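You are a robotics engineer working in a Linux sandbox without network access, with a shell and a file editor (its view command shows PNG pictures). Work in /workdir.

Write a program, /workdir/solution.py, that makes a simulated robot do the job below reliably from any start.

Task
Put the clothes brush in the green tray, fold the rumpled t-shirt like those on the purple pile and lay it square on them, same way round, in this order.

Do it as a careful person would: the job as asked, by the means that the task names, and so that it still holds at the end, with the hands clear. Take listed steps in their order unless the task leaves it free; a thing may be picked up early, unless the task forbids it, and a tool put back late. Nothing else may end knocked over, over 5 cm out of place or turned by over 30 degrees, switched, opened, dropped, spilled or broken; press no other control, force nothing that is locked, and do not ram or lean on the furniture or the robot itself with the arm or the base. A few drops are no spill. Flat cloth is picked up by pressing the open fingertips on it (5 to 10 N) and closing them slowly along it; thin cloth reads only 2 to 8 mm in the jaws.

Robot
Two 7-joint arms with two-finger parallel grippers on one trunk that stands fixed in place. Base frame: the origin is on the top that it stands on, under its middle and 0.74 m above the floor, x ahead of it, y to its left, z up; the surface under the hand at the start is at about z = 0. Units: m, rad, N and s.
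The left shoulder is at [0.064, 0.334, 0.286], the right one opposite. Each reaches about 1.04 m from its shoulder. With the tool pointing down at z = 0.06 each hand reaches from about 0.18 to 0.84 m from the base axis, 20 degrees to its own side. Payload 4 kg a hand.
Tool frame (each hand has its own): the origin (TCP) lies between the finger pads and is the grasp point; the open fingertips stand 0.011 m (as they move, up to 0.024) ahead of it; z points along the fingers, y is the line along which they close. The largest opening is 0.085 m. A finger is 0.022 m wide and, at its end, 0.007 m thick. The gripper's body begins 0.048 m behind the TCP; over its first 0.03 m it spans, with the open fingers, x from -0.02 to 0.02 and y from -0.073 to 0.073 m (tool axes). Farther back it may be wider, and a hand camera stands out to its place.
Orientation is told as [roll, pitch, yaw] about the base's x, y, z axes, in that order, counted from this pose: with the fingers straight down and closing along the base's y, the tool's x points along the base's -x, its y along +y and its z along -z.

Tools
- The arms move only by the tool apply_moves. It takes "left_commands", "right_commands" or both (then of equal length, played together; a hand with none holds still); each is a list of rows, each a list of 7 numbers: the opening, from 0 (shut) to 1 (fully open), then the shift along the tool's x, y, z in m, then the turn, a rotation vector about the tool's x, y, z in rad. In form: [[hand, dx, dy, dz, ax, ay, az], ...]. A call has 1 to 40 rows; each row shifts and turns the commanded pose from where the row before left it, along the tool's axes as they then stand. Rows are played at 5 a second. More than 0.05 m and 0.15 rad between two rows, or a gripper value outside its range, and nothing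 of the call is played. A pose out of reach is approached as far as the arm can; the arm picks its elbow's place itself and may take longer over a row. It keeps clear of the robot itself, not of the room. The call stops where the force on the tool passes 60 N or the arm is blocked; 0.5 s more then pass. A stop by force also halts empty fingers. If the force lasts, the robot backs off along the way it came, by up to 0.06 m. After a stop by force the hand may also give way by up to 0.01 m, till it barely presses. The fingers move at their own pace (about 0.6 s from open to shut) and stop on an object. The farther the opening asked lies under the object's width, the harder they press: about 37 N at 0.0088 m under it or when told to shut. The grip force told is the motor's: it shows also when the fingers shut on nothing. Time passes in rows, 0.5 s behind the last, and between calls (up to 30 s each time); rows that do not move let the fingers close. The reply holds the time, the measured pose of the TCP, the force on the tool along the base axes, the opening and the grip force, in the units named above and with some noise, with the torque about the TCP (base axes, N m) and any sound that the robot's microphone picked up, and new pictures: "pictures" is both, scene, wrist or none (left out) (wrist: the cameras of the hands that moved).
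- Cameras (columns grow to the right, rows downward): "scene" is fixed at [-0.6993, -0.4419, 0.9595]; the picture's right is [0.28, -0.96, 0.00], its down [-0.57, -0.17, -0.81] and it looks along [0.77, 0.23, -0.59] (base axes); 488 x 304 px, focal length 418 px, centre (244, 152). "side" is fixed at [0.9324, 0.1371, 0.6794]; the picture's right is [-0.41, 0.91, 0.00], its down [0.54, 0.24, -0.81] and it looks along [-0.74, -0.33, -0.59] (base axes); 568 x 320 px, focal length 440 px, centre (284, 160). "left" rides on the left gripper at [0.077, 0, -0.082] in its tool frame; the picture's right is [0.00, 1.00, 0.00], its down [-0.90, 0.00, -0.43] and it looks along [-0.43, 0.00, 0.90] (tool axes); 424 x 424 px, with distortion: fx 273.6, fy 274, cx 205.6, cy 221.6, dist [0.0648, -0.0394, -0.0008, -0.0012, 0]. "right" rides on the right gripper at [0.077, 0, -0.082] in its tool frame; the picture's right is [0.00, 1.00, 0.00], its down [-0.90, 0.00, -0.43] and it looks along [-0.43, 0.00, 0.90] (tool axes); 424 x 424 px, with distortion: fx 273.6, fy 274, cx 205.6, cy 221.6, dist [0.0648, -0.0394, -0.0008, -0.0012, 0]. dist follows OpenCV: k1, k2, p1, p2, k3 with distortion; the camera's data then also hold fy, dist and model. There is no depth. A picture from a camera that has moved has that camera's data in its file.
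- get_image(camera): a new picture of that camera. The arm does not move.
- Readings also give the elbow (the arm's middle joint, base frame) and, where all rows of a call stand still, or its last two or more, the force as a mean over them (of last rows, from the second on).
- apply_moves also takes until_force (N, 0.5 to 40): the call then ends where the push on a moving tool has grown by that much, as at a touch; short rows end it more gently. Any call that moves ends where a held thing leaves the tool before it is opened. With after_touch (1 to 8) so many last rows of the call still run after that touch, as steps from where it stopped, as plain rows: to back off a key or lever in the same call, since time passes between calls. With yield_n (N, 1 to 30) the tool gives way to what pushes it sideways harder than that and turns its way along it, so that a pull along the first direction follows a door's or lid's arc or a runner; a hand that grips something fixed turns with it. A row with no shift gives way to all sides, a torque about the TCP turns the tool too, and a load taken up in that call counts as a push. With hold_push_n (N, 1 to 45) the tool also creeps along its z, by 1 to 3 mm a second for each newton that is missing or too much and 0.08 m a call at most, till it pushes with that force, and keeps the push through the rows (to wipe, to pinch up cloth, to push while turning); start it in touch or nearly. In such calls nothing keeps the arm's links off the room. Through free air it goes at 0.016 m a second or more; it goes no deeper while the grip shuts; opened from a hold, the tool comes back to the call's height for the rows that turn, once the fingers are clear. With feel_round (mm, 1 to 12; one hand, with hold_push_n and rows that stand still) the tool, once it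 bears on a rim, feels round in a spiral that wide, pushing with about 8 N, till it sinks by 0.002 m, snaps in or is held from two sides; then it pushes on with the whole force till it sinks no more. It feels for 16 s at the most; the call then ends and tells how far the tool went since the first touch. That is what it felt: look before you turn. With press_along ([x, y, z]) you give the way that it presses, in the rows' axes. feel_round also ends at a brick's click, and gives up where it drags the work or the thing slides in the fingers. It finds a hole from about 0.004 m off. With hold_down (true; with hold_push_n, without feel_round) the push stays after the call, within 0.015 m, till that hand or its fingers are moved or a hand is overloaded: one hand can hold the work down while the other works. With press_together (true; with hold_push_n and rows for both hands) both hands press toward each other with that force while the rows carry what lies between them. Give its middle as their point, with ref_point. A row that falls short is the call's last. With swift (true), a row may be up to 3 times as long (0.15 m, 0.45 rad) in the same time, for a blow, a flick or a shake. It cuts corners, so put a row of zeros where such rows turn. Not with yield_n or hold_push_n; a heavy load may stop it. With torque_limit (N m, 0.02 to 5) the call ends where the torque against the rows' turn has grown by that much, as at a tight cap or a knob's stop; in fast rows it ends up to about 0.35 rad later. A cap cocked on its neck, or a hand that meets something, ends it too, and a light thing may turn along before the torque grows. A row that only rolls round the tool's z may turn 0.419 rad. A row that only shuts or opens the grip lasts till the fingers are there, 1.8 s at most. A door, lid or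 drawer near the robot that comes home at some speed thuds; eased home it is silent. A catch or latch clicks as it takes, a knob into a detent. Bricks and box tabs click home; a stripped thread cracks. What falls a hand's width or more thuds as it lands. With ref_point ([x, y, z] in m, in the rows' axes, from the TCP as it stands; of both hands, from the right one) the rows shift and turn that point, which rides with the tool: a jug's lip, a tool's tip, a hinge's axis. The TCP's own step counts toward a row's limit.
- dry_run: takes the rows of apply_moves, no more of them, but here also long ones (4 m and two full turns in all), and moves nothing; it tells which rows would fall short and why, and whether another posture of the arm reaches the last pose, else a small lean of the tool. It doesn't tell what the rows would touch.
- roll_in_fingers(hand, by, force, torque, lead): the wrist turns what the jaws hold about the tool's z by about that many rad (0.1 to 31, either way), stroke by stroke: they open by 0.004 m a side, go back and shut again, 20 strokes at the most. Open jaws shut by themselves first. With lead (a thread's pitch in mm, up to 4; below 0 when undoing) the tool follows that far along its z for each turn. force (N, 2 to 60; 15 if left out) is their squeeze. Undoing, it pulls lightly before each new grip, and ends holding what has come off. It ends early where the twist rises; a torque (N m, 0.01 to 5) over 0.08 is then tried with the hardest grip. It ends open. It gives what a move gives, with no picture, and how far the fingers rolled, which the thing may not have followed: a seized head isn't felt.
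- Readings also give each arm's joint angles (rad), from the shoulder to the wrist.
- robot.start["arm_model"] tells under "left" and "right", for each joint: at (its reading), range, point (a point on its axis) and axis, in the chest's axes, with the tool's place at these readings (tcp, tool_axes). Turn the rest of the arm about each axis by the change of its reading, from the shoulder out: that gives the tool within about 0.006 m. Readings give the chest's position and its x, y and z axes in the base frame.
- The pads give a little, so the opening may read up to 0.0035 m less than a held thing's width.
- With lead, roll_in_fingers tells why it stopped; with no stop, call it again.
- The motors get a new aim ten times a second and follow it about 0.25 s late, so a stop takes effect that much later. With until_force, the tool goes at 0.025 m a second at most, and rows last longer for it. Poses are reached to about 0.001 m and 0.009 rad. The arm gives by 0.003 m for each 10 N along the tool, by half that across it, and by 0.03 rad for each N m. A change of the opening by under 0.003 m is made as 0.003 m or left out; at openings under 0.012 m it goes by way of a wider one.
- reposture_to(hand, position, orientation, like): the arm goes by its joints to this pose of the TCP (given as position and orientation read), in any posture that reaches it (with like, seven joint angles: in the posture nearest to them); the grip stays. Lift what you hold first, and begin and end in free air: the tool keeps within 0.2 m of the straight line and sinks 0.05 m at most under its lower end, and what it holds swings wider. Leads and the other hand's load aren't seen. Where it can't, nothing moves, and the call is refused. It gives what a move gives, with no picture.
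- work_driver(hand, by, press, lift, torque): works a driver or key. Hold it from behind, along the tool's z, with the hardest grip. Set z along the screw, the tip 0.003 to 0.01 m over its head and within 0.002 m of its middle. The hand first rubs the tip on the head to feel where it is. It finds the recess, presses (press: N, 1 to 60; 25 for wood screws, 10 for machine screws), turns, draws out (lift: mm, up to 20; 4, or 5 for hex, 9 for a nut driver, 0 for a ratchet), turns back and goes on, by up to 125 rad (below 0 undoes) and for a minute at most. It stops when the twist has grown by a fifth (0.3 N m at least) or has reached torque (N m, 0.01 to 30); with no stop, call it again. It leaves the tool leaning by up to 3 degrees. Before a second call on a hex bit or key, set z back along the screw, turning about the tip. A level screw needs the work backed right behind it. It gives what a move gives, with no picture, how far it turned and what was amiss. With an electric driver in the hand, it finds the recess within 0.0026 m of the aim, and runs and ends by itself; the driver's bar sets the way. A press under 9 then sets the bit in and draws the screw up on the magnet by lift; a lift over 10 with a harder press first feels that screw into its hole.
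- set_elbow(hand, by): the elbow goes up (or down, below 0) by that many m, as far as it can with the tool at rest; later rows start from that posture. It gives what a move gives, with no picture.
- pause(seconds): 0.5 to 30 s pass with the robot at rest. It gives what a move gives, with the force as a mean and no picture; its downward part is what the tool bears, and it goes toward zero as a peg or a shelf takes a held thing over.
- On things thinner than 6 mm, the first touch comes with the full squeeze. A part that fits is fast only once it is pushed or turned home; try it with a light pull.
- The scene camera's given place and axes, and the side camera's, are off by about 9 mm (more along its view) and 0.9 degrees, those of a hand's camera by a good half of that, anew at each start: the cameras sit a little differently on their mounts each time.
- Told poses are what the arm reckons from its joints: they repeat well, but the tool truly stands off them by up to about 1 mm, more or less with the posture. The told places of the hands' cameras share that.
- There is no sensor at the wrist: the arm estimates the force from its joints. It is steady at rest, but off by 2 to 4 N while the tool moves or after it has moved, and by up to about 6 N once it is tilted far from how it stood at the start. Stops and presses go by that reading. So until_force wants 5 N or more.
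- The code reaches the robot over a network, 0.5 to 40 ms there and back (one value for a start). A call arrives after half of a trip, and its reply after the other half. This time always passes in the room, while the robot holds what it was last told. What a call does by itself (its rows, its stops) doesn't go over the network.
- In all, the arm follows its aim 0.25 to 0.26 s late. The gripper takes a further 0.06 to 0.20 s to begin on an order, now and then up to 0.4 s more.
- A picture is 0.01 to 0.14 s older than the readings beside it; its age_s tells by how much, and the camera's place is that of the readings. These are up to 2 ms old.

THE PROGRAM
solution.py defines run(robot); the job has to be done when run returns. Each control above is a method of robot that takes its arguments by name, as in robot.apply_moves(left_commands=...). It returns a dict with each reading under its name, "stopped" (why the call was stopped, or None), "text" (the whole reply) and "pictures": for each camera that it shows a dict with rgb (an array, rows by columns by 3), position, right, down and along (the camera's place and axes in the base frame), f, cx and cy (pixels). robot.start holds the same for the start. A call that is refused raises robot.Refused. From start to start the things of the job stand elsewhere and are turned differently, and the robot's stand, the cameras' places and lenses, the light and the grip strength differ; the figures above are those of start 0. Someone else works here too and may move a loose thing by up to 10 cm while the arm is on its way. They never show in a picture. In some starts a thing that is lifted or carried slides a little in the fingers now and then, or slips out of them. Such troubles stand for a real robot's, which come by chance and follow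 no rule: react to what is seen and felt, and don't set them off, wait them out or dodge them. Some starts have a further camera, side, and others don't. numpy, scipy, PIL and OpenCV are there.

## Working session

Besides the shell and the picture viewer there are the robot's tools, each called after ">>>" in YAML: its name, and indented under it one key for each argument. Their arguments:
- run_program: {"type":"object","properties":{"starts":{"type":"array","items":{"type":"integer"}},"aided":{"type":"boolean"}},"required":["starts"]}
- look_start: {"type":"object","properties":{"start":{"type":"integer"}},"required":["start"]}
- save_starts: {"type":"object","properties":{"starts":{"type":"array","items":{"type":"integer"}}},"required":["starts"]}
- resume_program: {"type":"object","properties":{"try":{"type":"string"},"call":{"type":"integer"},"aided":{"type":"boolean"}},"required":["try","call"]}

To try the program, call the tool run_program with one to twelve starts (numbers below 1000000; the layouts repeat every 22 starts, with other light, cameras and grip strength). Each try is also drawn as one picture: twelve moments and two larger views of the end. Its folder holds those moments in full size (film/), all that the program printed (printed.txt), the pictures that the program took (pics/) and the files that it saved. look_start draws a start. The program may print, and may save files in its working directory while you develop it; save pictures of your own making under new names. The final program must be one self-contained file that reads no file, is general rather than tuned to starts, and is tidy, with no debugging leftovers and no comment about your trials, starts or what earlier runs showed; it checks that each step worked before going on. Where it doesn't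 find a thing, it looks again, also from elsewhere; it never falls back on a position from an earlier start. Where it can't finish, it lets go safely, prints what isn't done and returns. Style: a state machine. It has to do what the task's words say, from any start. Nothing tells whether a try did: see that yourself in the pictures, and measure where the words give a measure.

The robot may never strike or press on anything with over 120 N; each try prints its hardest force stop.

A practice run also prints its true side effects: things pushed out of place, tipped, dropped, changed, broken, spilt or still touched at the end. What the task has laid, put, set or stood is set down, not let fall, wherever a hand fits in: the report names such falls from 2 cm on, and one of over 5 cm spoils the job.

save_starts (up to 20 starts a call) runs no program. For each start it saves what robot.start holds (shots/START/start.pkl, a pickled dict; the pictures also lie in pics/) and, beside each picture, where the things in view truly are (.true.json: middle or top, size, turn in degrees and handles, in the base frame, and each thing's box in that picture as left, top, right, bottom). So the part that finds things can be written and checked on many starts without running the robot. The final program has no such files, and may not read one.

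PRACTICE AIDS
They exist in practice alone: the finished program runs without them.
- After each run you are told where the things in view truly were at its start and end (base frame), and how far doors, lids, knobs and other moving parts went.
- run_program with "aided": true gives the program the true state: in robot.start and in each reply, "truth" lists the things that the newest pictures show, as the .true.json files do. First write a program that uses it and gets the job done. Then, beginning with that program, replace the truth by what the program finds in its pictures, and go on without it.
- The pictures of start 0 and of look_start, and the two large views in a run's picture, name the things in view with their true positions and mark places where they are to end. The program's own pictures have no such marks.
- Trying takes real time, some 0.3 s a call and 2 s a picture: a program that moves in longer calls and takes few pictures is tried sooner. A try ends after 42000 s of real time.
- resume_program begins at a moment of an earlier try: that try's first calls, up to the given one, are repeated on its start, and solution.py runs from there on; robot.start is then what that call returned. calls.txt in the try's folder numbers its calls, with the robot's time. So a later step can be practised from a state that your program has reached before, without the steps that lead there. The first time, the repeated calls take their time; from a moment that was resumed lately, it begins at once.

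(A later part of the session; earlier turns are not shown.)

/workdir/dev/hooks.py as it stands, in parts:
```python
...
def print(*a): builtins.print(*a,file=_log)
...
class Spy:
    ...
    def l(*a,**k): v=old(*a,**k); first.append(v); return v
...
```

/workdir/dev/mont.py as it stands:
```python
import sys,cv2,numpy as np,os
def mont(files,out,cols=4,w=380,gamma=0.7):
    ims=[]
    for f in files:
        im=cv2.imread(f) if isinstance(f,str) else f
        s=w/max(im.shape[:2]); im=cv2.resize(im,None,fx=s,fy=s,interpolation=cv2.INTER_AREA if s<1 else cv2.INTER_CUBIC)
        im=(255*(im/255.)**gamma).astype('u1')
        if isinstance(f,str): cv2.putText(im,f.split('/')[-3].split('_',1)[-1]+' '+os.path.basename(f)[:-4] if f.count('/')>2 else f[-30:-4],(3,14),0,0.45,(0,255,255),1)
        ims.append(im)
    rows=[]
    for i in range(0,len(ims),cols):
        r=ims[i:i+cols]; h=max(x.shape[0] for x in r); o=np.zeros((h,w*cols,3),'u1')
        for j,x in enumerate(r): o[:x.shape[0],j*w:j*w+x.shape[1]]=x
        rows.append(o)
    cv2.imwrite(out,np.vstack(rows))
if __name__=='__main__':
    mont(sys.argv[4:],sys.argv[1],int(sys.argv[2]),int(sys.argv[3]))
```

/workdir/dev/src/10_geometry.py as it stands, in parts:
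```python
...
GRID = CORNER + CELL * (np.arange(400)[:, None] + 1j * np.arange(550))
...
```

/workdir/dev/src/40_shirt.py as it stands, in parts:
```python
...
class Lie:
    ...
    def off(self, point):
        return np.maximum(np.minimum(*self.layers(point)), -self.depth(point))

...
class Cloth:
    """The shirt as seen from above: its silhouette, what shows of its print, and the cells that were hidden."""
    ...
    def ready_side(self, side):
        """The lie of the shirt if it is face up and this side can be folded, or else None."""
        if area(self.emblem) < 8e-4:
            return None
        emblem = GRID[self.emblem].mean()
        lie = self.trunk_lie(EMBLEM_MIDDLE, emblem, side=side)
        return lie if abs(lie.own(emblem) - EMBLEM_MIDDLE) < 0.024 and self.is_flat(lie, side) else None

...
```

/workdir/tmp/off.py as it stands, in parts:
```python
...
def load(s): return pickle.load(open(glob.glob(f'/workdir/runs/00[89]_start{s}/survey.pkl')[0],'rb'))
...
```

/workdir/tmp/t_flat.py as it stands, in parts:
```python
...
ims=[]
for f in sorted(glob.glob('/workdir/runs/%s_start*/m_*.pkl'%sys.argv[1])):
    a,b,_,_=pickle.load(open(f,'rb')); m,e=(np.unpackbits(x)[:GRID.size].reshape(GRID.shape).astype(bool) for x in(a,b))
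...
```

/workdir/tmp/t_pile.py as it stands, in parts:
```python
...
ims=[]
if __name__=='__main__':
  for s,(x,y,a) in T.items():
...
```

```bash
cd /workdir && cat dev/src/48_brush.py dev/build.sh dev/v15.py dev/mockall.sh && cat dev/hooks.py && cat tmp/off.py && ls runs | tail -20
```

```text
# ----------------------------------------------------------------------------- planning for the brush

def brush_poses(hand, point, height, yaw, tilt):
    """Poses for a grip on the level brush, and above it: their strain, and the arm's body."""
    axes = tool_axes(yaw, tilt * np.exp(1j * yaw))
    joints, strain = posture(hand, xyz(point, np.array([height, 0.24])), axes[..., None, :, :])
    return axes, strain.max(-1), body(hand, joints)


def plan_into_tray(site, hand, tilt):
    """The cost and the tool's axes for setting the brush down in the tray."""
    askew = np.array([0, 0, 0.2, 0.2, -0.2, -0.2])
    axes, strain, balls = brush_poses(hand, site.tray.centre, BRUSH_HEIGHT,
                                      np.angle(site.tray.along) + askew + np.pi * np.arange(6), tilt)
    cost = strain + 2 * np.abs(askew) + ramp(gap_between(balls[..., 4:, :], MAST_BALLS).min(-1), 0.05, 0.01)
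    cost += UNFIT * (strain > 1.3)
    return cost.min(), axes[cost.argmin()]


def plan_brush(site, brush, height):
    """The hand, tilt and tool axes for taking the brush, such that it can go on into the tray."""
    options = []
    for hand in HANDS:
        for tilt in np.arange(-6, 7) * 0.1:
            axes, strain, balls = brush_poses(hand, brush.centre, height,
                                              np.angle(brush.along) + np.array([0, np.pi]), tilt)
            cost = strain + tilt ** 2 + ramp(site.gap(balls[..., :-2, :]).min(-1), 0.02, 0.003) + UNFIT * (strain > 1.3)
            options.append((cost.min() + min(plan_into_tray(site, hand, tilt)[0], 20), hand, tilt, axes[cost.argmin()]))
    cost, *choice = min(options, key=lambda option: option[0])
    if cost >= UNFIT:
        raise Setback("the brush is out of reach")
    return choice


#!/bin/bash
# usage: build.sh [variant file]  -> dev build with hooks; build.sh final -> clean build
cd /workdir
if [ "$1" = final ]; then cat dev/src/*.py > solution.py; else cat dev/src/*.py dev/hooks.py $1 > solution.py; echo "finish_hooks()" >> solution.py; fi
python3 -m py_compile solution.py && wc -l solution.py
Job.MAX_PINCHES=22
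def take_off(self): print('WOULD TAKE OFF')
Job.take_off=take_off
#!/bin/bash
printf '%s\n' "$@" | xargs -P2 -n1 env OMP_NUM_THREADS=1 OPENBLAS_NUM_THREADS=1 python3 /workdir/dev/mock.py 2>&1 | cut -c1-400


# ============================================================ development hooks (not in the final program)
import builtins,re,os,pickle,time
_log=open('log.txt','a',buffering=1)
def print(*a): builtins.print(*a,file=_log)
START=int((re.findall(r'start(\d+)',os.getcwd()) or ['0'])[-1])
def _v(a,n): return '['+' '.join('%.*f'%(n,x) for x in a)+']'
def _c(z): return '(%.3f,%.3f)'%(np.real(z),np.imag(z))
_send=Arms.send
def send(self,commands,options):
    t0=self.reply['t']; w=time.time(); m=_send(self,commands,options); r=self.reply
    print('   t%.1f +%.1f r%.0f n%d'%(r['t'],r['t']-t0,time.time()-w,len(next(iter(commands.values())))),*[k[:5] for k,v in options.items() if v],*['%s %s F%s w%.1f dq%s'%(h[0],_v(r[h+'_position'],3),_v(r[h+'_ft_force'],0),1e3*r[h+'_grip_width'],_v((self.joints(h)-posture(h,*self.measured(h))[0])[[0,2,4]],1)) for h in HANDS if h+'_commands' in commands],'miss %.0f'%(1e3*m) if m>0.008 else '',(r['stopped'] or '').split(';')[0][:110])
    extra=[l for l in r['text'].split('\n') if l and not l.startswith(('t:','left_','right_','chest','stopped')) and 'joints allow' not in l]
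    if extra: print('      !',' | '.join(extra)[:400])
    return m
Arms.send=send
class Spy:
    def __init__(s,r): s.r=r
    def __getattr__(s,k): return getattr(s.r,k)
    def reposture_to(s,**k):
        w=time.time()
        try: r=s.r.reposture_to(**k)
        except s.r.Refused as e: print('      ! reposture refused',k['hand'],_v(k['position'],2),str(e)[:200]); raise
        print('   t%.1f r%.0f repost'%(r['t'],time.time()-w),k['hand'][0],_v(r[k['hand']+'_position'],3),'dq %.2f'%np.abs(np.array(r[k['hand']+'_joint angles'])-k['like']).max(),r['stopped'] or ''); return r
_init=Job.__init__
def __init__(self,robot): _init(self,Spy(robot))
Job.__init__=__init__
RUN=int((re.findall(r'runs/(\d+)_',os.getcwd()) or ['0'])[-1])
_look=Eyes.look; LAST=[]
def look(self,points,height=0.66,unlike=()):
    v=_look(self,points,height,unlike); LAST.append(v); del LAST[:-3]; return v
Eyes.look=look
_sq=squint_between
def squint_between(a,b): s=_sq(a,b); print('squint',_c(s*1e3)); return s
NIMG=[0]
def picture(job,name,z=0.004,lines=(),dots=(),centre=None,view=None):
    v=view or LAST[-1]; im=v.from_above(z,v.picture['rgb'])[:,:,::-1]; K=2
    c=job.cloth.middle if centre is None else centre; i,j=cell(c); i=int(np.clip(i,90,309)); j=int(np.clip(j,90,459))
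    fine=GRID[i-90,j-90]+CELL/K*(np.arange(180*K)[:,None]+1j*np.arange(180*K))
    im=cv2.remap(v.picture['rgb'],*v.pixels(xyz(fine,z)),cv2.INTER_CUBIC)[:,:,::-1].copy()
    def px(p): q=(np.atleast_1d(p)-fine[0,0])/CELL*K; return np.int32(np.round(np.stack([q.imag,q.real],-1)))
    for l,col in lines: cv2.polylines(im,[px(l)],False,col,1)
    for d,col in dots: cv2.circle(im,px(d)[0].tolist(),3,col,1)
    im=np.ascontiguousarray(im[::-1,::-1]); cv2.putText(im,'%d %s'%(START,name),(3,352),0,0.45,(255,255,255),1)
    NIMG[0]+=1; cv2.imwrite('d_%02d.png'%NIMG[0],im); print('picture',NIMG[0],name)
_pinch=Job.pinch
def pinch(self,plan,thick=False,opening=0.04):
    lines=[]; dots=[]
    if plan.paths:
        for h,(P,A) in plan.paths.items():
            col=(0,255,0) if h=='left' else (0,128,255); p=flat(P[1]+TIP/2*A[1][:,2]); lines+=[(p+np.array([-0.02,0.02])*flat(A[1][:,1]),col)]; dots+=[(flat(P[-3]),col)]
            print('  plan',h,_c(p),'->',_c(flat(P[-3])),'lean %.2f max %.2f end %.2f cost %.2f'%(np.arccos(-A[1][2,2]),np.arccos(-A[1:-1,2,2]).max(),np.arccos(-A[-3][2,2]),plan.cost))
    if STATE[0]=='fold_first': self.lie=self.ready[self.first_side]
    if STATE[0] in('spread','fold_first','fold_second'): lines.append((self.lie.place(spaced(OUTLINE,150)),(0,200,200)))
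    if STATE[0]=='stack': lines.append((self.strip.corners()[[0,1,2,3,0]],(0,200,200)))
    tag=STATE[0]+('_'+''.join(n[:2] for n,_ in self.hangs[-1]) if STATE[0]=='spread' else '')
    picture(self,tag+' %.1f'%plan.cost,lines=lines,dots=dots,view=SHIRTVIEW[0])
    _pinch(self,plan,thick,opening)
Job.pinch=pinch
_sqd=Cloth.squared
def squared(self,along):
    b,r=_sqd(self,along); o=(self.points-b.centre)/b.along; print('  squared %.3f x %.3f ragged %.0f turn %.1f'%(b.length,b.width,1e3*r,np.degrees(np.angle(b.along/along))),'widths',_v([1e3*np.ptp(o.imag[np.abs(o.real-y)<0.008]) if (np.abs(o.real-y)<0.008).any() else 0 for y in(-.19,-.1,0,.1,.165)],0),'print',_c(((GRID[self.emblem]-b.centre)/b.along).mean()) if self.emblem.any() else ''); return b,r
Cloth.squared=squared
def film(self,name,at_=None):
    for cam in [c for c in('scene','side') if c in self.arms.robot.start['pictures']][-1:]:
        try: p=self.arms.robot.get_image(camera=cam)['pictures'][cam]
        except KeyError: return
        o=np.array([p['right'],p['down'],p['along']])@(at_-p['position']); u,v=o[:2]/o[2]*p['f']+[p['cx'],p['cy']]; k=0.45*p['f']/o[2]/360
        im=cv2.warpAffine(p['rgb'][:,:,::-1],np.array([[k,0,u-180*k],[0,k,v-180*k]]),(360,360),flags=cv2.INTER_CUBIC|cv2.WARP_INVERSE_MAP)
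        cv2.putText(im,'%d %s'%(START,name),(3,352),0,0.5,(255,255,255),1); cv2.imwrite('f_%02d_%s.png'%(NIMG[0],name),im)
def pile_picture(job,name,z=0.07):
    v=LAST[-1]; pile=job.site.pile; N=360; size=0.34; t=np.linspace(-size/2,size/2,N); fine=pile.centre+pile.along*(-t[:,None]-1j*t[None,:])
    im=cv2.remap(v.picture['rgb'],*v.pixels(xyz(fine,z)),cv2.INTER_CUBIC)[:,:,::-1].copy(); q=(pile.corners()-pile.centre)/pile.along
    cv2.polylines(im,[np.int32(np.round(np.stack([-q.imag/size+.5,-q.real/size+.5],-1)*(N-1)))],True,(0,255,255),1)
    cv2.putText(im,'%d %s'%(START,name),(3,352),0,0.5,(255,255,255),1); cv2.imwrite('p_%02d_%s.png'%(NIMG[0],name),im)
    pickle.dump((v.picture,v.axes,v.labels,pile.__dict__),open('p_%02d_%s.pkl'%(NIMG[0],name),'wb'))
_sb=Job.see_brush
def see_brush(self):
    b,t=_sb(self); o=(b.corners()-self.site.tray.centre)/self.site.tray.along; print('  brush',_c(b.centre),'%.3f x %.3f top %.3f in tray %.3f %.3f'%(b.length,b.width,t,np.abs(o.real).max(),np.abs(o.imag).max())); return b,t
Job.see_brush=see_brush
_sp=Job.see_pile
def see_pile(self): r=_sp(self); pile_picture(self,'before',0.058); return r
Job.see_pile=see_pile
_cs=Job.check_stack
def check_stack(self):
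    try: return _cs(self)
    finally:
        pile_picture(self,'after'); film(self,'after',xyz(self.site.pile.centre,0.05)); pile=self.site.pile; L=LAST[-1].from_above(PILE_HEIGHT+0.012); o=(GRID[patches(solid(L==PURPLE)&pile.mask(0.1),0)[0]]-pile.centre)/pile.along; e=print_on(pile,L)
        print('  stack along %.0f %.0f across %.0f %.0f'%tuple(1e3*np.array([o.real.min(),o.real.max(),o.imag.min(),o.imag.max()])),'print',_c((e-self.pile_print)/pile.along) if e else None)
Job.check_stack=check_stack
_so=Job.start_over
def start_over(self,reason): picture(self,'bad',view=SHIRTVIEW[0],lines=[(self.lie.place(spaced(OUTLINE,150)),(0,200,200))] if self.lie else []); return _so(self,reason)
Job.start_over=start_over
SHIRTVIEW=[None]; _see=Job.see_shirt
def see_shirt(self):
    n=[0]; first=[]; old=self.eyes.look
    def l(*a,**k): v=old(*a,**k); first.append(v); return v
    self.eyes.look=l
    try: c=_see(self)
    finally: del self.eyes.look
    SHIRTVIEW[0]=first[0]; b=Box.around(c.mask); print('shirt area %.4f box %.3f x %.3f print %.4f views %d'%(area(c.mask),b.length,b.width,area(c.emblem),len(first)),_c(c.middle))
    pickle.dump((np.packbits(c.mask),np.packbits(c.emblem),np.packbits(c.hidden),self.site.pile.__dict__,self.site.tray.__dict__),open('m_%02d.pkl'%(NIMG[0]+1),'wb')); return c
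Job.see_shirt=see_shirt
_fit=fit_lie
def fit_lie(mask,creased):
    l,c=_fit(mask,creased); print('  fit',creased,'%.1f'%(1e3*c)); return l,c
_isf=Cloth.is_folded
def is_folded(self,lie,side):
    r=_isf(self,lie,side); own=lie.own(self.points); print('  folded',r,side,*[_v([1e3*(s*own.real)[np.abs(own.imag-y)<0.012].max(initial=0) for y in(.02,.11,.2,.29,.37)],0) for s in(side,-side)],'y %.0f %.0f'%(1e3*own.imag.min(),1e3*own.imag.max()),'print',_c(lie.own(GRID[self.emblem]).mean()) if self.emblem.any() else '')
    return r
Cloth.is_folded=is_folded
STATE=['']
def _wrap(name):
    f=getattr(Job,name)
    def g(self):
        STATE[0]=name; print('==',name,'t',self.arms.reply['t']); return f(self)
    g.__name__=name; setattr(Job,name,g)
_arr=Site.arrange
def arrange(self,pile,tray): print('  pile',_c(pile.centre),'%.0f'%np.degrees(np.angle(pile.along)),'tray',_c(tray.centre)); _arr(self,pile,tray)
Site.arrange=arrange
def finish_hooks():
    for n in [n for n in 'survey take_brush place_brush check_brush inspect make_out draw_out open_strip spread fold_first check_first fold_second check_strip stack check_stack take_off'.split() if hasattr(Job,n)]: _wrap(n)
import glob,pickle,json,sys,time
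sys.path.insert(0,'/workdir/dev')
from mont import mont
for f in sorted(glob.glob('/workdir/dev/src/[1-5]*.py')): exec(compile(open(f).read(),f,'exec'))
np.set_printoptions(precision=3,suppress=True,linewidth=200)
def load(s): return pickle.load(open(glob.glob(f'/workdir/runs/00[89]_start{s}/survey.pkl')[0],'rb'))
def truth(s):
    T={}
    for c in('scene','side','left','right'):
        for t in json.load(open(f'/workdir/shots/{s}/pics/000_{c}.true.json'))['things']:
            n=t['name']
            if n.startswith('folded') and t['centre'][2]<0.05: continue
            T.setdefault(n,{}).update(t)
    return T
def toolpose(p):
    y=p['right']; x=-0.902*p['down']-0.431*p['along']; R=np.stack([x,y,np.cross(x,y)],1); return p['position']-R@CAMERA_IN_TOOL,R
def views(s):
    V=load(s); P=[r['pictures'][h] for h,r in V]; white={h:table_colour([p for p,(g,_) in zip(P[:12],V) if g==h]) for h in HANDS}; out=[]
    for i,(h,r) in enumerate(V):
        o=P[i^1] if i<12 else P[0 if h=='right' else 1]
        balls=np.vstack([body(h,posture(h,*toolpose(P[i]))[0])[:9],body(OTHER[h],posture(OTHER[h],*toolpose(o))[0],0.1),MAST_BALLS])
        out.append(View(P[i],balls,0.085,white[h]))
    return out
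def px(z): i=(np.asarray(z)-CORNER)/CELL; return np.int32(np.round(np.stack([i.imag,i.real],-1)))
def poly(im,z,col,closed_=True): cv2.polylines(im,[px(z)],closed_,col,1)
def edge(im,m,col): cv2.drawContours(im,cv2.findContours(m.astype('u1'),cv2.RETR_LIST,cv2.CHAIN_APPROX_NONE)[0],-1,col,1)
def up(im): return np.ascontiguousarray(im[::-1,::-1])
PAL=np.array([(0,0,0),(200,200,200),(90,140,170),(140,30,140),(40,160,40),(0,140,255),(120,60,30)],'u1')
def true_site(s):
    site=Site(); site.__dict__.update(pickle.load(open('/workdir/tmp/sites.pkl','rb'))[s])
    site.furniture=site.obstacles[0][0]; site.tall=outside((outside(drawn(hull(GRID[site.surface])))>0.06)&(site.furniture<0.1)&~(np.min([np.abs(GRID-b) for b in BASE.values()],0)<0.39)); site.obstacles=[(site.furniture,FURNITURE_HEIGHT),(site.tall,2.0)]
    T=truth(s); p=T['folded school t-shirt']; t=T['green tray']; tc=t.get('centre',t.get('top'))
    site.arrange(Box(complex(*p['centre'][:2]),np.exp(1j*np.radians(p['yaw']+90)),.229,.189),Box(complex(*tc[:2]),np.exp(1j*np.radians(t['yaw']+90)),.212,.132)); return site
022_start81
023_start81
024_start81
025_start81
026_start81
027_start81
028_start81
029_start81
030_start110
030_start111
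030_start112
030_start114
030_start115
030_start116
030_start117
030_start118
030_start119
030_start120
030_start121
030_start122
```

```bash
cd /workdir && cat tmp/ed.py tmp/t_sp.py dev/seq.py dev/pick.py
```

```text
def sub(path, old, new):
    s=open(path).read(); assert s.count(old)==1,(path,old[:60],s.count(old)); open(path,'w').write(s.replace(old,new))
def cut(path, start, end, new=''):
    s=open(path).read(); i=s.index(start); j=s.index(end,i) if end else len(s); open(path,'w').write(s[:i]+new+s[j:])
G,A,V,S,W,B,P,J=['/workdir/dev/src/'+n+'.py' for n in '10_geometry 20_arms 30_sight 40_shirt 45_paths 48_brush 50_plans 60_job'.split()]
exec(open('/workdir/tmp/off.py').read())
for s in map(int,sys.argv[2:]):
    site=true_site(s); t=time.time(); st=Strategy(site)
    def best(group):
        R=[]
        for hang in group:
            L=st.lays[st.kind(hang)]; c=L.cost+st.outlook[hang]
            if len(c): k=c.argmin(); o=st.spreader(hang)(np.append(OUTLINE,[0,0.3j]))[:,k]; R.append((c[k],hang,o[:-2],L.cost[k],np.degrees(np.angle(o[-1]-o[-2]))))
        return sorted(R,key=lambda r:r[0])
    F,H=best(FOLDS),best(HANGS)
    im=np.where(site.surface[...,None],[200,200,200],[90,140,170]).astype('u1'); im[site.obstacles[0][0]<0]=(30,60,110)
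    poly(im,site.pile.centre+site.pile.along*PILE_OUTLINE,(140,30,140)); poly(im,site.tray.corners(),(40,160,40))
    for b in BASE.values(): cv2.circle(im,px(b).tolist(),12,(0,0,0),1)
    poly(im,H[0][2],(255,0,0)); poly(im,F[0][2],(0,0,255))
    im=up(im)[40:320,50:500].copy(); cv2.imwrite('/workdir/tmp/w/sp_%02d.png'%s,im)
    f=lambda R:' '.join('%s%s%+d %.1f(%.1f)@%.0f'%(r[1][0][0][:2],r[1][1][0][:2],r[1][0][1],r[0],r[3],r[4]) for r in R)
    print(s,'%.0fs'%(time.time()-t),f(F[:3]),'|',f(H[:2]),flush=True)
import sys,glob,re
ab={'draw_out':'D','open_strip':'O','spread':'S','fold_first':'F','fold_second':'G','take_off':'X','stack':'T','end':'E','adjust':'A'}
for d in sorted(glob.glob(f'/workdir/runs/{sys.argv[1]}_start*')):
    out=[]; sb=[]
    for l in open(d+'/log.txt'):
        w=l.split()
        if l.startswith('picture'): out.append(ab.get(w[2],w[2].replace('spread_',''))+(w[3] if len(w)>3 else ''))
        elif l.startswith('  fit'): out.append('(%s)'%w[2].split('.')[0])
        elif l.startswith('  squared'): out.append('{%.0fx%.0f r%s}'%(1e3*float(w[1]),1e3*float(w[3]),w[5]))
        elif re.match(r'[a-zA-Z_ ]+: ',l) and not l.startswith((' ','Not')):
            if l[:70].strip() not in sb: sb.append(l[:70].strip())
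            out.append('!%d'%sb.index(l[:70].strip()))
    s=' '.join(out); s=re.sub(r'\(\d+\) \((\d+)\) ',r'[\1]',s); s=re.sub(r'\((\d+)\) ',r'(\1)',s)
    print(d.split('start')[1],s[:420],sb)
# pick.py RUN regex [cols w]: montage of debug pictures whose name matches
import sys,glob,re
sys.path.insert(0,'/workdir/dev')
from mont import mont
import cv2
f=[]
for d in sorted(glob.glob('/workdir/runs/%s*'%sys.argv[1])):
    for l in open(d+'/log.txt'):
        w=l.split()
        if l.startswith('picture') and re.search(sys.argv[2],w[2]):
            im=cv2.imread(d+'/d_%02d.png'%int(w[1])); cv2.putText(im,w[1],(3,16),0,0.6,(0,255,255),1); f.append(im)
a,b=(map(int,sys.argv[5:7]) if len(sys.argv)>6 else (0,99)); print(len(f))
mont(f[a:b],'/workdir/tmp/a.png',int(sys.argv[3]),int(sys.argv[4]),0.7)
```

```bash
cd /workdir && cat > tmp/t_ready.py <<'E'
exec(open('/workdir/tmp/off.py').read())
def cloth_of(f):
    m,e,h,p,t=pickle.load(open(f,'rb')); u=lambda b:np.unpackbits(b)[:GRID.size].reshape(GRID.shape).astype(bool)
    return Cloth(u(m),u(e),u(h))
if __name__=='__main__':
  for d in sorted(glob.glob(f'/workdir/runs/{sys.argv[1]}_start*')):
    names={int(l.split()[1]):l.split()[2] for l in open(d+'/log.txt') if l.startswith('picture')}
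    out=[]
    for f in sorted(glob.glob(d+'/m_*.pkl')):
        n=int(f[-6:-4]); c=cloth_of(f); r=[s for s in(1,-1) if c.ready_side(s)]
        out.append('%d:%s%s'%(n,names.get(n,'?').replace('spread_','').replace('fold_','')[:5],'*%s'%r if r else ''))
    print(d[-3:],' '.join(out),flush=True)
E
time python3 tmp/t_ready.py 030; python3 dev/seq.py 030
```

```text
110 1:draw_ 2:open_ 3:hehe 4:hehe 5:hehe 6:shsh 7:shsh 8:draw_ 9:open_ 10:shsh 11:hehe 12:hehe 13:first*[1, -1] 14:secon*[1] 15:bad 16:draw_ 17:open_ 18:slhe 19:draw_ 20:draw_ 21:draw_ 22:draw_ 23:open_ 24:slsl
111 1:draw_ 2:open_ 3:hehe 4:hehe 5:shsh*[-1] 6:slhe 7:draw_ 8:draw_ 9:open_ 10:hehe 11:hehe 12:hesl 13:shsh 14:hehe 15:hehe*[-1] 16:hehe*[1] 17:draw_ 18:open_ 19:draw_ 20:open_ 21:slhe 22:draw_ 23:draw_
112 1:draw_ 2:open_ 3:hesl 4:hehe 5:shsh 6:hehe*[1] 7:first*[1, -1] 8:secon*[1] 9:bad 10:draw_ 11:open_ 12:slsl 13:hehe 14:first*[1, -1] 15:secon*[1] 16:stack
114 1:draw_ 2:draw_ 3:open_ 4:slhe 5:slsl 6:hehe 7:first*[1, -1] 8:secon*[-1] 9:stack
115 1:draw_ 2:open_ 3:hesl 4:shsh 5:draw_ 6:draw_ 7:open_ 8:draw_ 9:draw_ 10:draw_ 11:open_ 12:shsh 13:hehe 14:first*[1, -1] 15:secon*[-1] 16:stack
116 1:draw_ 2:draw_ 3:open_ 4:hesl 5:hehe 6:draw_ 7:open_ 8:slhe 9:shsh 10:hehe 11:hehe*[1, -1] 12:hehe*[-1] 13:slhe 14:hehe*[1, -1] 15:first*[1, -1] 16:hesl*[1] 17:first*[1, -1] 18:secon*[1] 19:bad 20:draw_ 21:open_ 22:draw_ 23:hesl 24:draw_
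117 1:draw_ 2:open_ 3:hehe 4:first*[1, -1] 5:bad*[1] 6:slhe*[1] 7:first*[1, -1] 8:secon*[1] 9:stack
118 1:draw_ 2:draw_ 3:draw_ 4:open_ 5:hehe 6:draw_ 7:open_ 8:draw_ 9:draw_ 10:draw_ 11:draw_ 12:draw_ 13:open_ 14:draw_ 15:open_ 16:draw_ 17:draw_ 18:open_ 19:slsl 20:hehe 21:first*[1, -1] 22:bad*[-1] 23:slhe*[-1] 24:first*[1, -1]
119 1:draw_ 2:draw_ 3:slhe 4:draw_ 5:draw_ 6:open_ 7:shsh 8:hehe 9:first*[1, -1] 10:bad 11:slhe 12:draw_ 13:draw_ 14:open_ 15:slsl 16:hehe 17:first*[1, -1] 18:bad 19:?
120 1:draw_ 2:open_ 3:slsl 4:hehe 5:hehe 6:first*[1, -1] 7:bad 8:draw_ 9:open_ 10:shsh 11:hehe*[1, -1] 12:first*[1, -1] 13:bad*[1] 14:hehe*[1] 15:hehe*[1, -1] 16:draw_ 17:draw_ 18:open_ 19:draw_ 20:open_ 21:draw_ 22:draw_ 23:open_ 24:hesl 25:draw_
121 1:draw_ 2:open_ 3:slsl 4:hehe 5:shsh*[1, -1] 6:first*[1, -1] 7:secon*[1] 8:stack
122 1:draw_ 2:open_ 3:slsl 4:slsl 5:hehe 6:draw_*[1, -1] 7:open_ 8:slhe 9:shsh 10:hehe*[1, -1] 11:draw_ 12:open_ 13:slsl 14:slsl 15:hehe 16:hehe 17:shsh 18:draw_ 19:open_ 20:draw_ 21:draw_ 22:open_ 23:draw_
110 [32]D0.7 [29]O2.6 [5]hehe7.4 [8]hehe8.5 [4]hehe8.4 [15]shsh9.8 [14]shsh10.2 [18]D0.5 [29]O1.2 [7]shsh9.8 [11]hehe4.7 [11]hehe5.9 (14)F3.6 G0.4 {428x196 r19} bad !0 [12]D0.5 [25]O1.4 [4]slhe9.7 !1 [28]D1.0 [34]D0.5 [28]D1.7 [27]D0.5 [19]O1.3 [11]slsl8.4 ['Spreading the shirt again: the side folds are off', 'spread: stopped in row 12 (right hand): the force on the tool passed i']
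111 [35]D0.9 [27]O1.9 [4]hehe10.1 [11]hehe12.5 [13]shsh12.3 [14]slhe13.1 [16]D0.9 [27]D0.6 [29]O1.6 [6]hehe10.7 [10]hehe12.5 [9]hesl11.9 !0 [14]shsh11.0 [14]hehe12.6 [11]hehe7.9 [9]hehe7.9 [16]D0.7 [27]O1.6 [14]D0.8 [20]O1.6 [5]slhe10.7 !1 [35]D0.7 [29]D0.6 ['spread: a pose was out of reach', 'spread: stopped in row 18 (left hand): the arm was blocked (hand on so']
112 [31]D0.9 [28]O2.7 [10]hesl17.0 [7]hehe13.7 [10]shsh15.1 [8]hehe16.6 (14)F8.7 G0.3 {410x193 r6} bad !0 [11]D1.2 [26]O2.3 [7]slsl16.4 [6]hehe17.9 (13)F8.7 G0.3 {417x186 r7} T3.2 ['Spreading the shirt again: the side folds are off']
114 [31]D0.8 [30]D1.4 [27]O1.4 [11]slhe11.3 [13]slsl11.2 [5]hehe9.7 (14)F4.7 G0.2 {430x187 r6} T3.6 []
115 [32]D0.9 [18]O3.0 [8]hesl21.7 [6]shsh15.2 [15]D0.9 [14]D1.0 [20]O3.3 [12]D0.9 [32]D1.0 [36]D1.1 [26]O4.4 [6]shsh17.3 [10]hehe16.8 (14)F6.8 G0.9 {427x184 r8} T2.9 []
116 [31]D0.9 [24]D1.4 [22]O2.9 [5]hesl23.0 [8]hehe21.7 [17]D0.9 [24]O3.6 [7]slhe25.1 [5]shsh22.5 [13]hehe19.0 (11)hehe16.2 [10]hehe17.4 [14]slhe27.1 (13)hehe16.9 (12)F19.6 !0 [6]hesl23.8 (7)F5.8 G0.8 {427x195 r7} bad !1 [12]D0.8 [28]O3.0 [19]D1.1 [15]hesl24.0 [16]D0.8 ['fold_first: a pose was out of reach', 'Spreading the shirt again: the side folds are off']
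117 [31]D1.0 [18]O2.1 [8]hehe12.5 (13)F4.8 bad !0 [6]slhe13.2 (5)F4.6 G0.3 {426x181 r5} T1.9 ['Spreading the shirt again: the first side fold is off']
118 [32]D1.1 [26]D0.9 [21]D1.0 [23]O4.1 [7]hehe17.2 [16]D0.8 [22]O4.1 [8]D0.9 [29]D1.0 [12]D0.9 [27]D1.0 [20]D2.5 [26]O4.0 [5]D1.1 [25]O4.3 [3]D1.0 [25]D2.2 [24]O4.2 [12]slsl16.2 [8]hehe16.0 (13)F6.5 bad !0 [4]slhe15.1 (5)F6.4 ['Spreading the shirt again: the first side fold is off']
119 [34]D1.0 [23]D1.2 [14]slhe14.3 !0 [38]D1.0 [29]D0.8 [25]O4.3 [9]shsh13.1 [13]hehe9.7 (12)F4.7 bad !1 [5]slhe14.6 !0 [37]D0.9 [19]D0.9 [26]O3.8 [9]slsl16.4 [7]hehe14.0 (5)F4.6 bad !1 (31)(7) ['spread: the cloth is not in the fingers', 'Spreading the shirt again: the first side fold is off']
120 [30]D0.7 [30]O1.6 [8]slsl10.8 [7]hehe9.4 [10]hehe11.3 (16)F4.1 bad !0 [9]D0.7 [24]O1.4 [5]shsh11.5 [8]hehe10.9 (13)F4.2 bad !0 [8]hehe14.7 [10]hehe18.2 [15]D0.5 [28]D0.6 [20]O1.8 [7]D0.9 [24]O1.1 [33]D0.5 [28]D0.6 [21]O1.8 [12]hesl12.2 !1 [29]D0.5 ['Spreading the shirt again: the first side fold is off', 'spread: stopped in row 16 (right hand): the arm was blocked; the comma']
121 [32]D0.9 [28]O1.9 [5]slsl17.6 [6]hehe18.6 (11)shsh16.5 (15)F5.6 G0.6 {424x186 r9} T2.8 []
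122 [32]D1.0 [29]O3.1 [5]slsl22.3 [6]slsl24.7 [6]hehe24.4 [9]D2.6 [23]O3.9 [4]slhe27.6 [6]shsh23.2 (15)hehe20.1 [18]D3.1 [23]O3.6 [10]slsl22.5 [5]slsl24.8 [6]hehe25.5 (14)hehe23.2 [14]shsh21.4 [16]D0.8 [28]O3.7 [9]D1.1 [28]D0.9 [25]O3.6 [25]D1.0 []
real	0m10.028s
user	0m9.384s
sys	0m0.489s
```

```bash
cd /workdir && cat > tmp/v1.py <<'E'
exec(open('/workdir/tmp/off.py').read())
L=[tuple(map(int,a.split('/'))) for a in sys.argv[4:]]; f=[]
for s,n in L:
    im=cv2.imread(f'/workdir/runs/{sys.argv[1]}_start{s}/d_{n:02d}.png'); cv2.putText(im,str(n),(3,16),0,0.6,(0,255,255),1); f.append(im)
mont(f,'/workdir/tmp/a.png',int(sys.argv[2]),int(sys.argv[3]),0.7)
E
python3 tmp/v1.py 030 5 330 111/5 111/15 111/16 112/6 116/11 116/12 116/14 116/16 117/5 118/22 120/11 120/13 120/14 120/15 121/5 122/6 122/10 119/10 119/18 120/7
```

```text
(no output)
```

View /workdir/tmp/a.png

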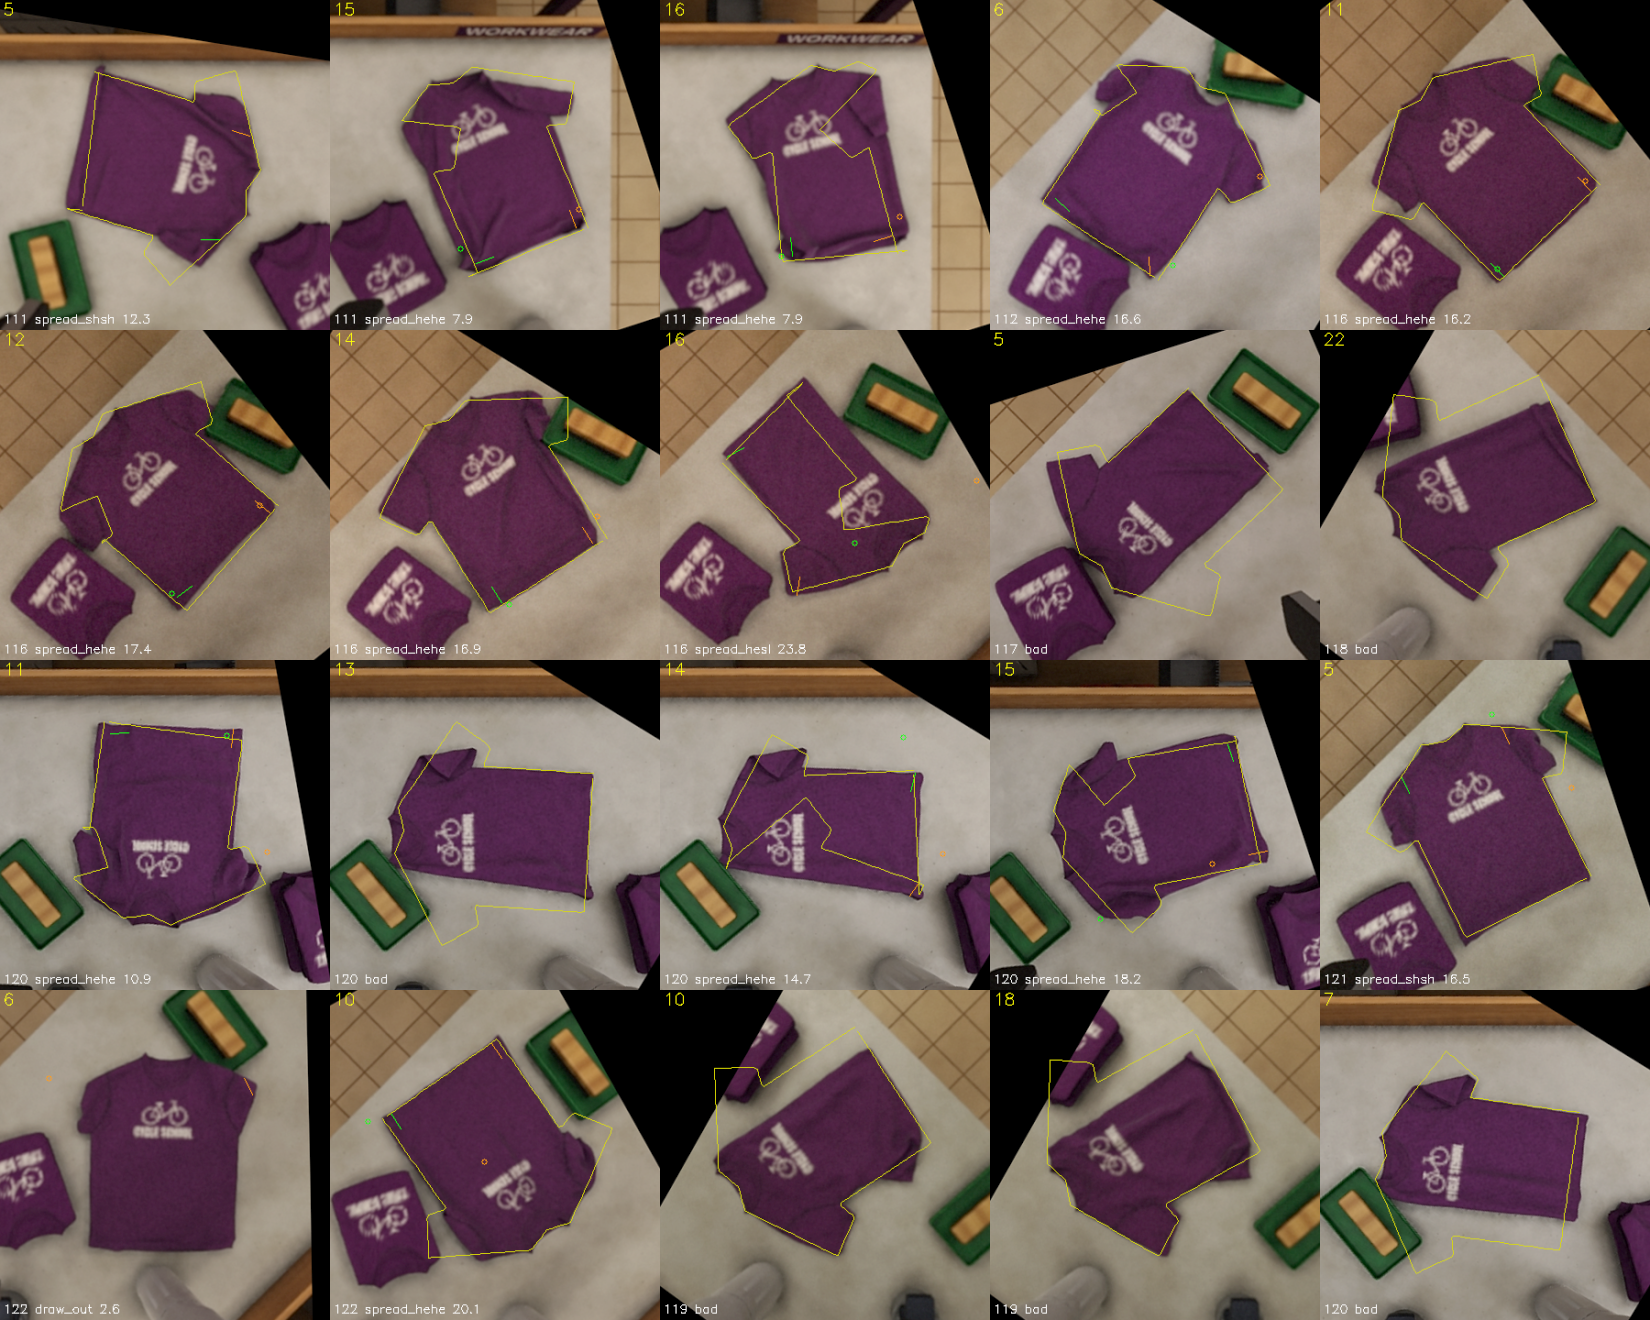

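```bash
cd /workdir && python3 tmp/v1.py 030 5 330 118/5 118/6 118/7 118/8 118/9 118/10 118/11 118/12 118/13 118/14 118/15 118/16 118/17 118/18 118/19 120/19 120/20 120/21 120/22 120/23
```

```text
(no output)
```

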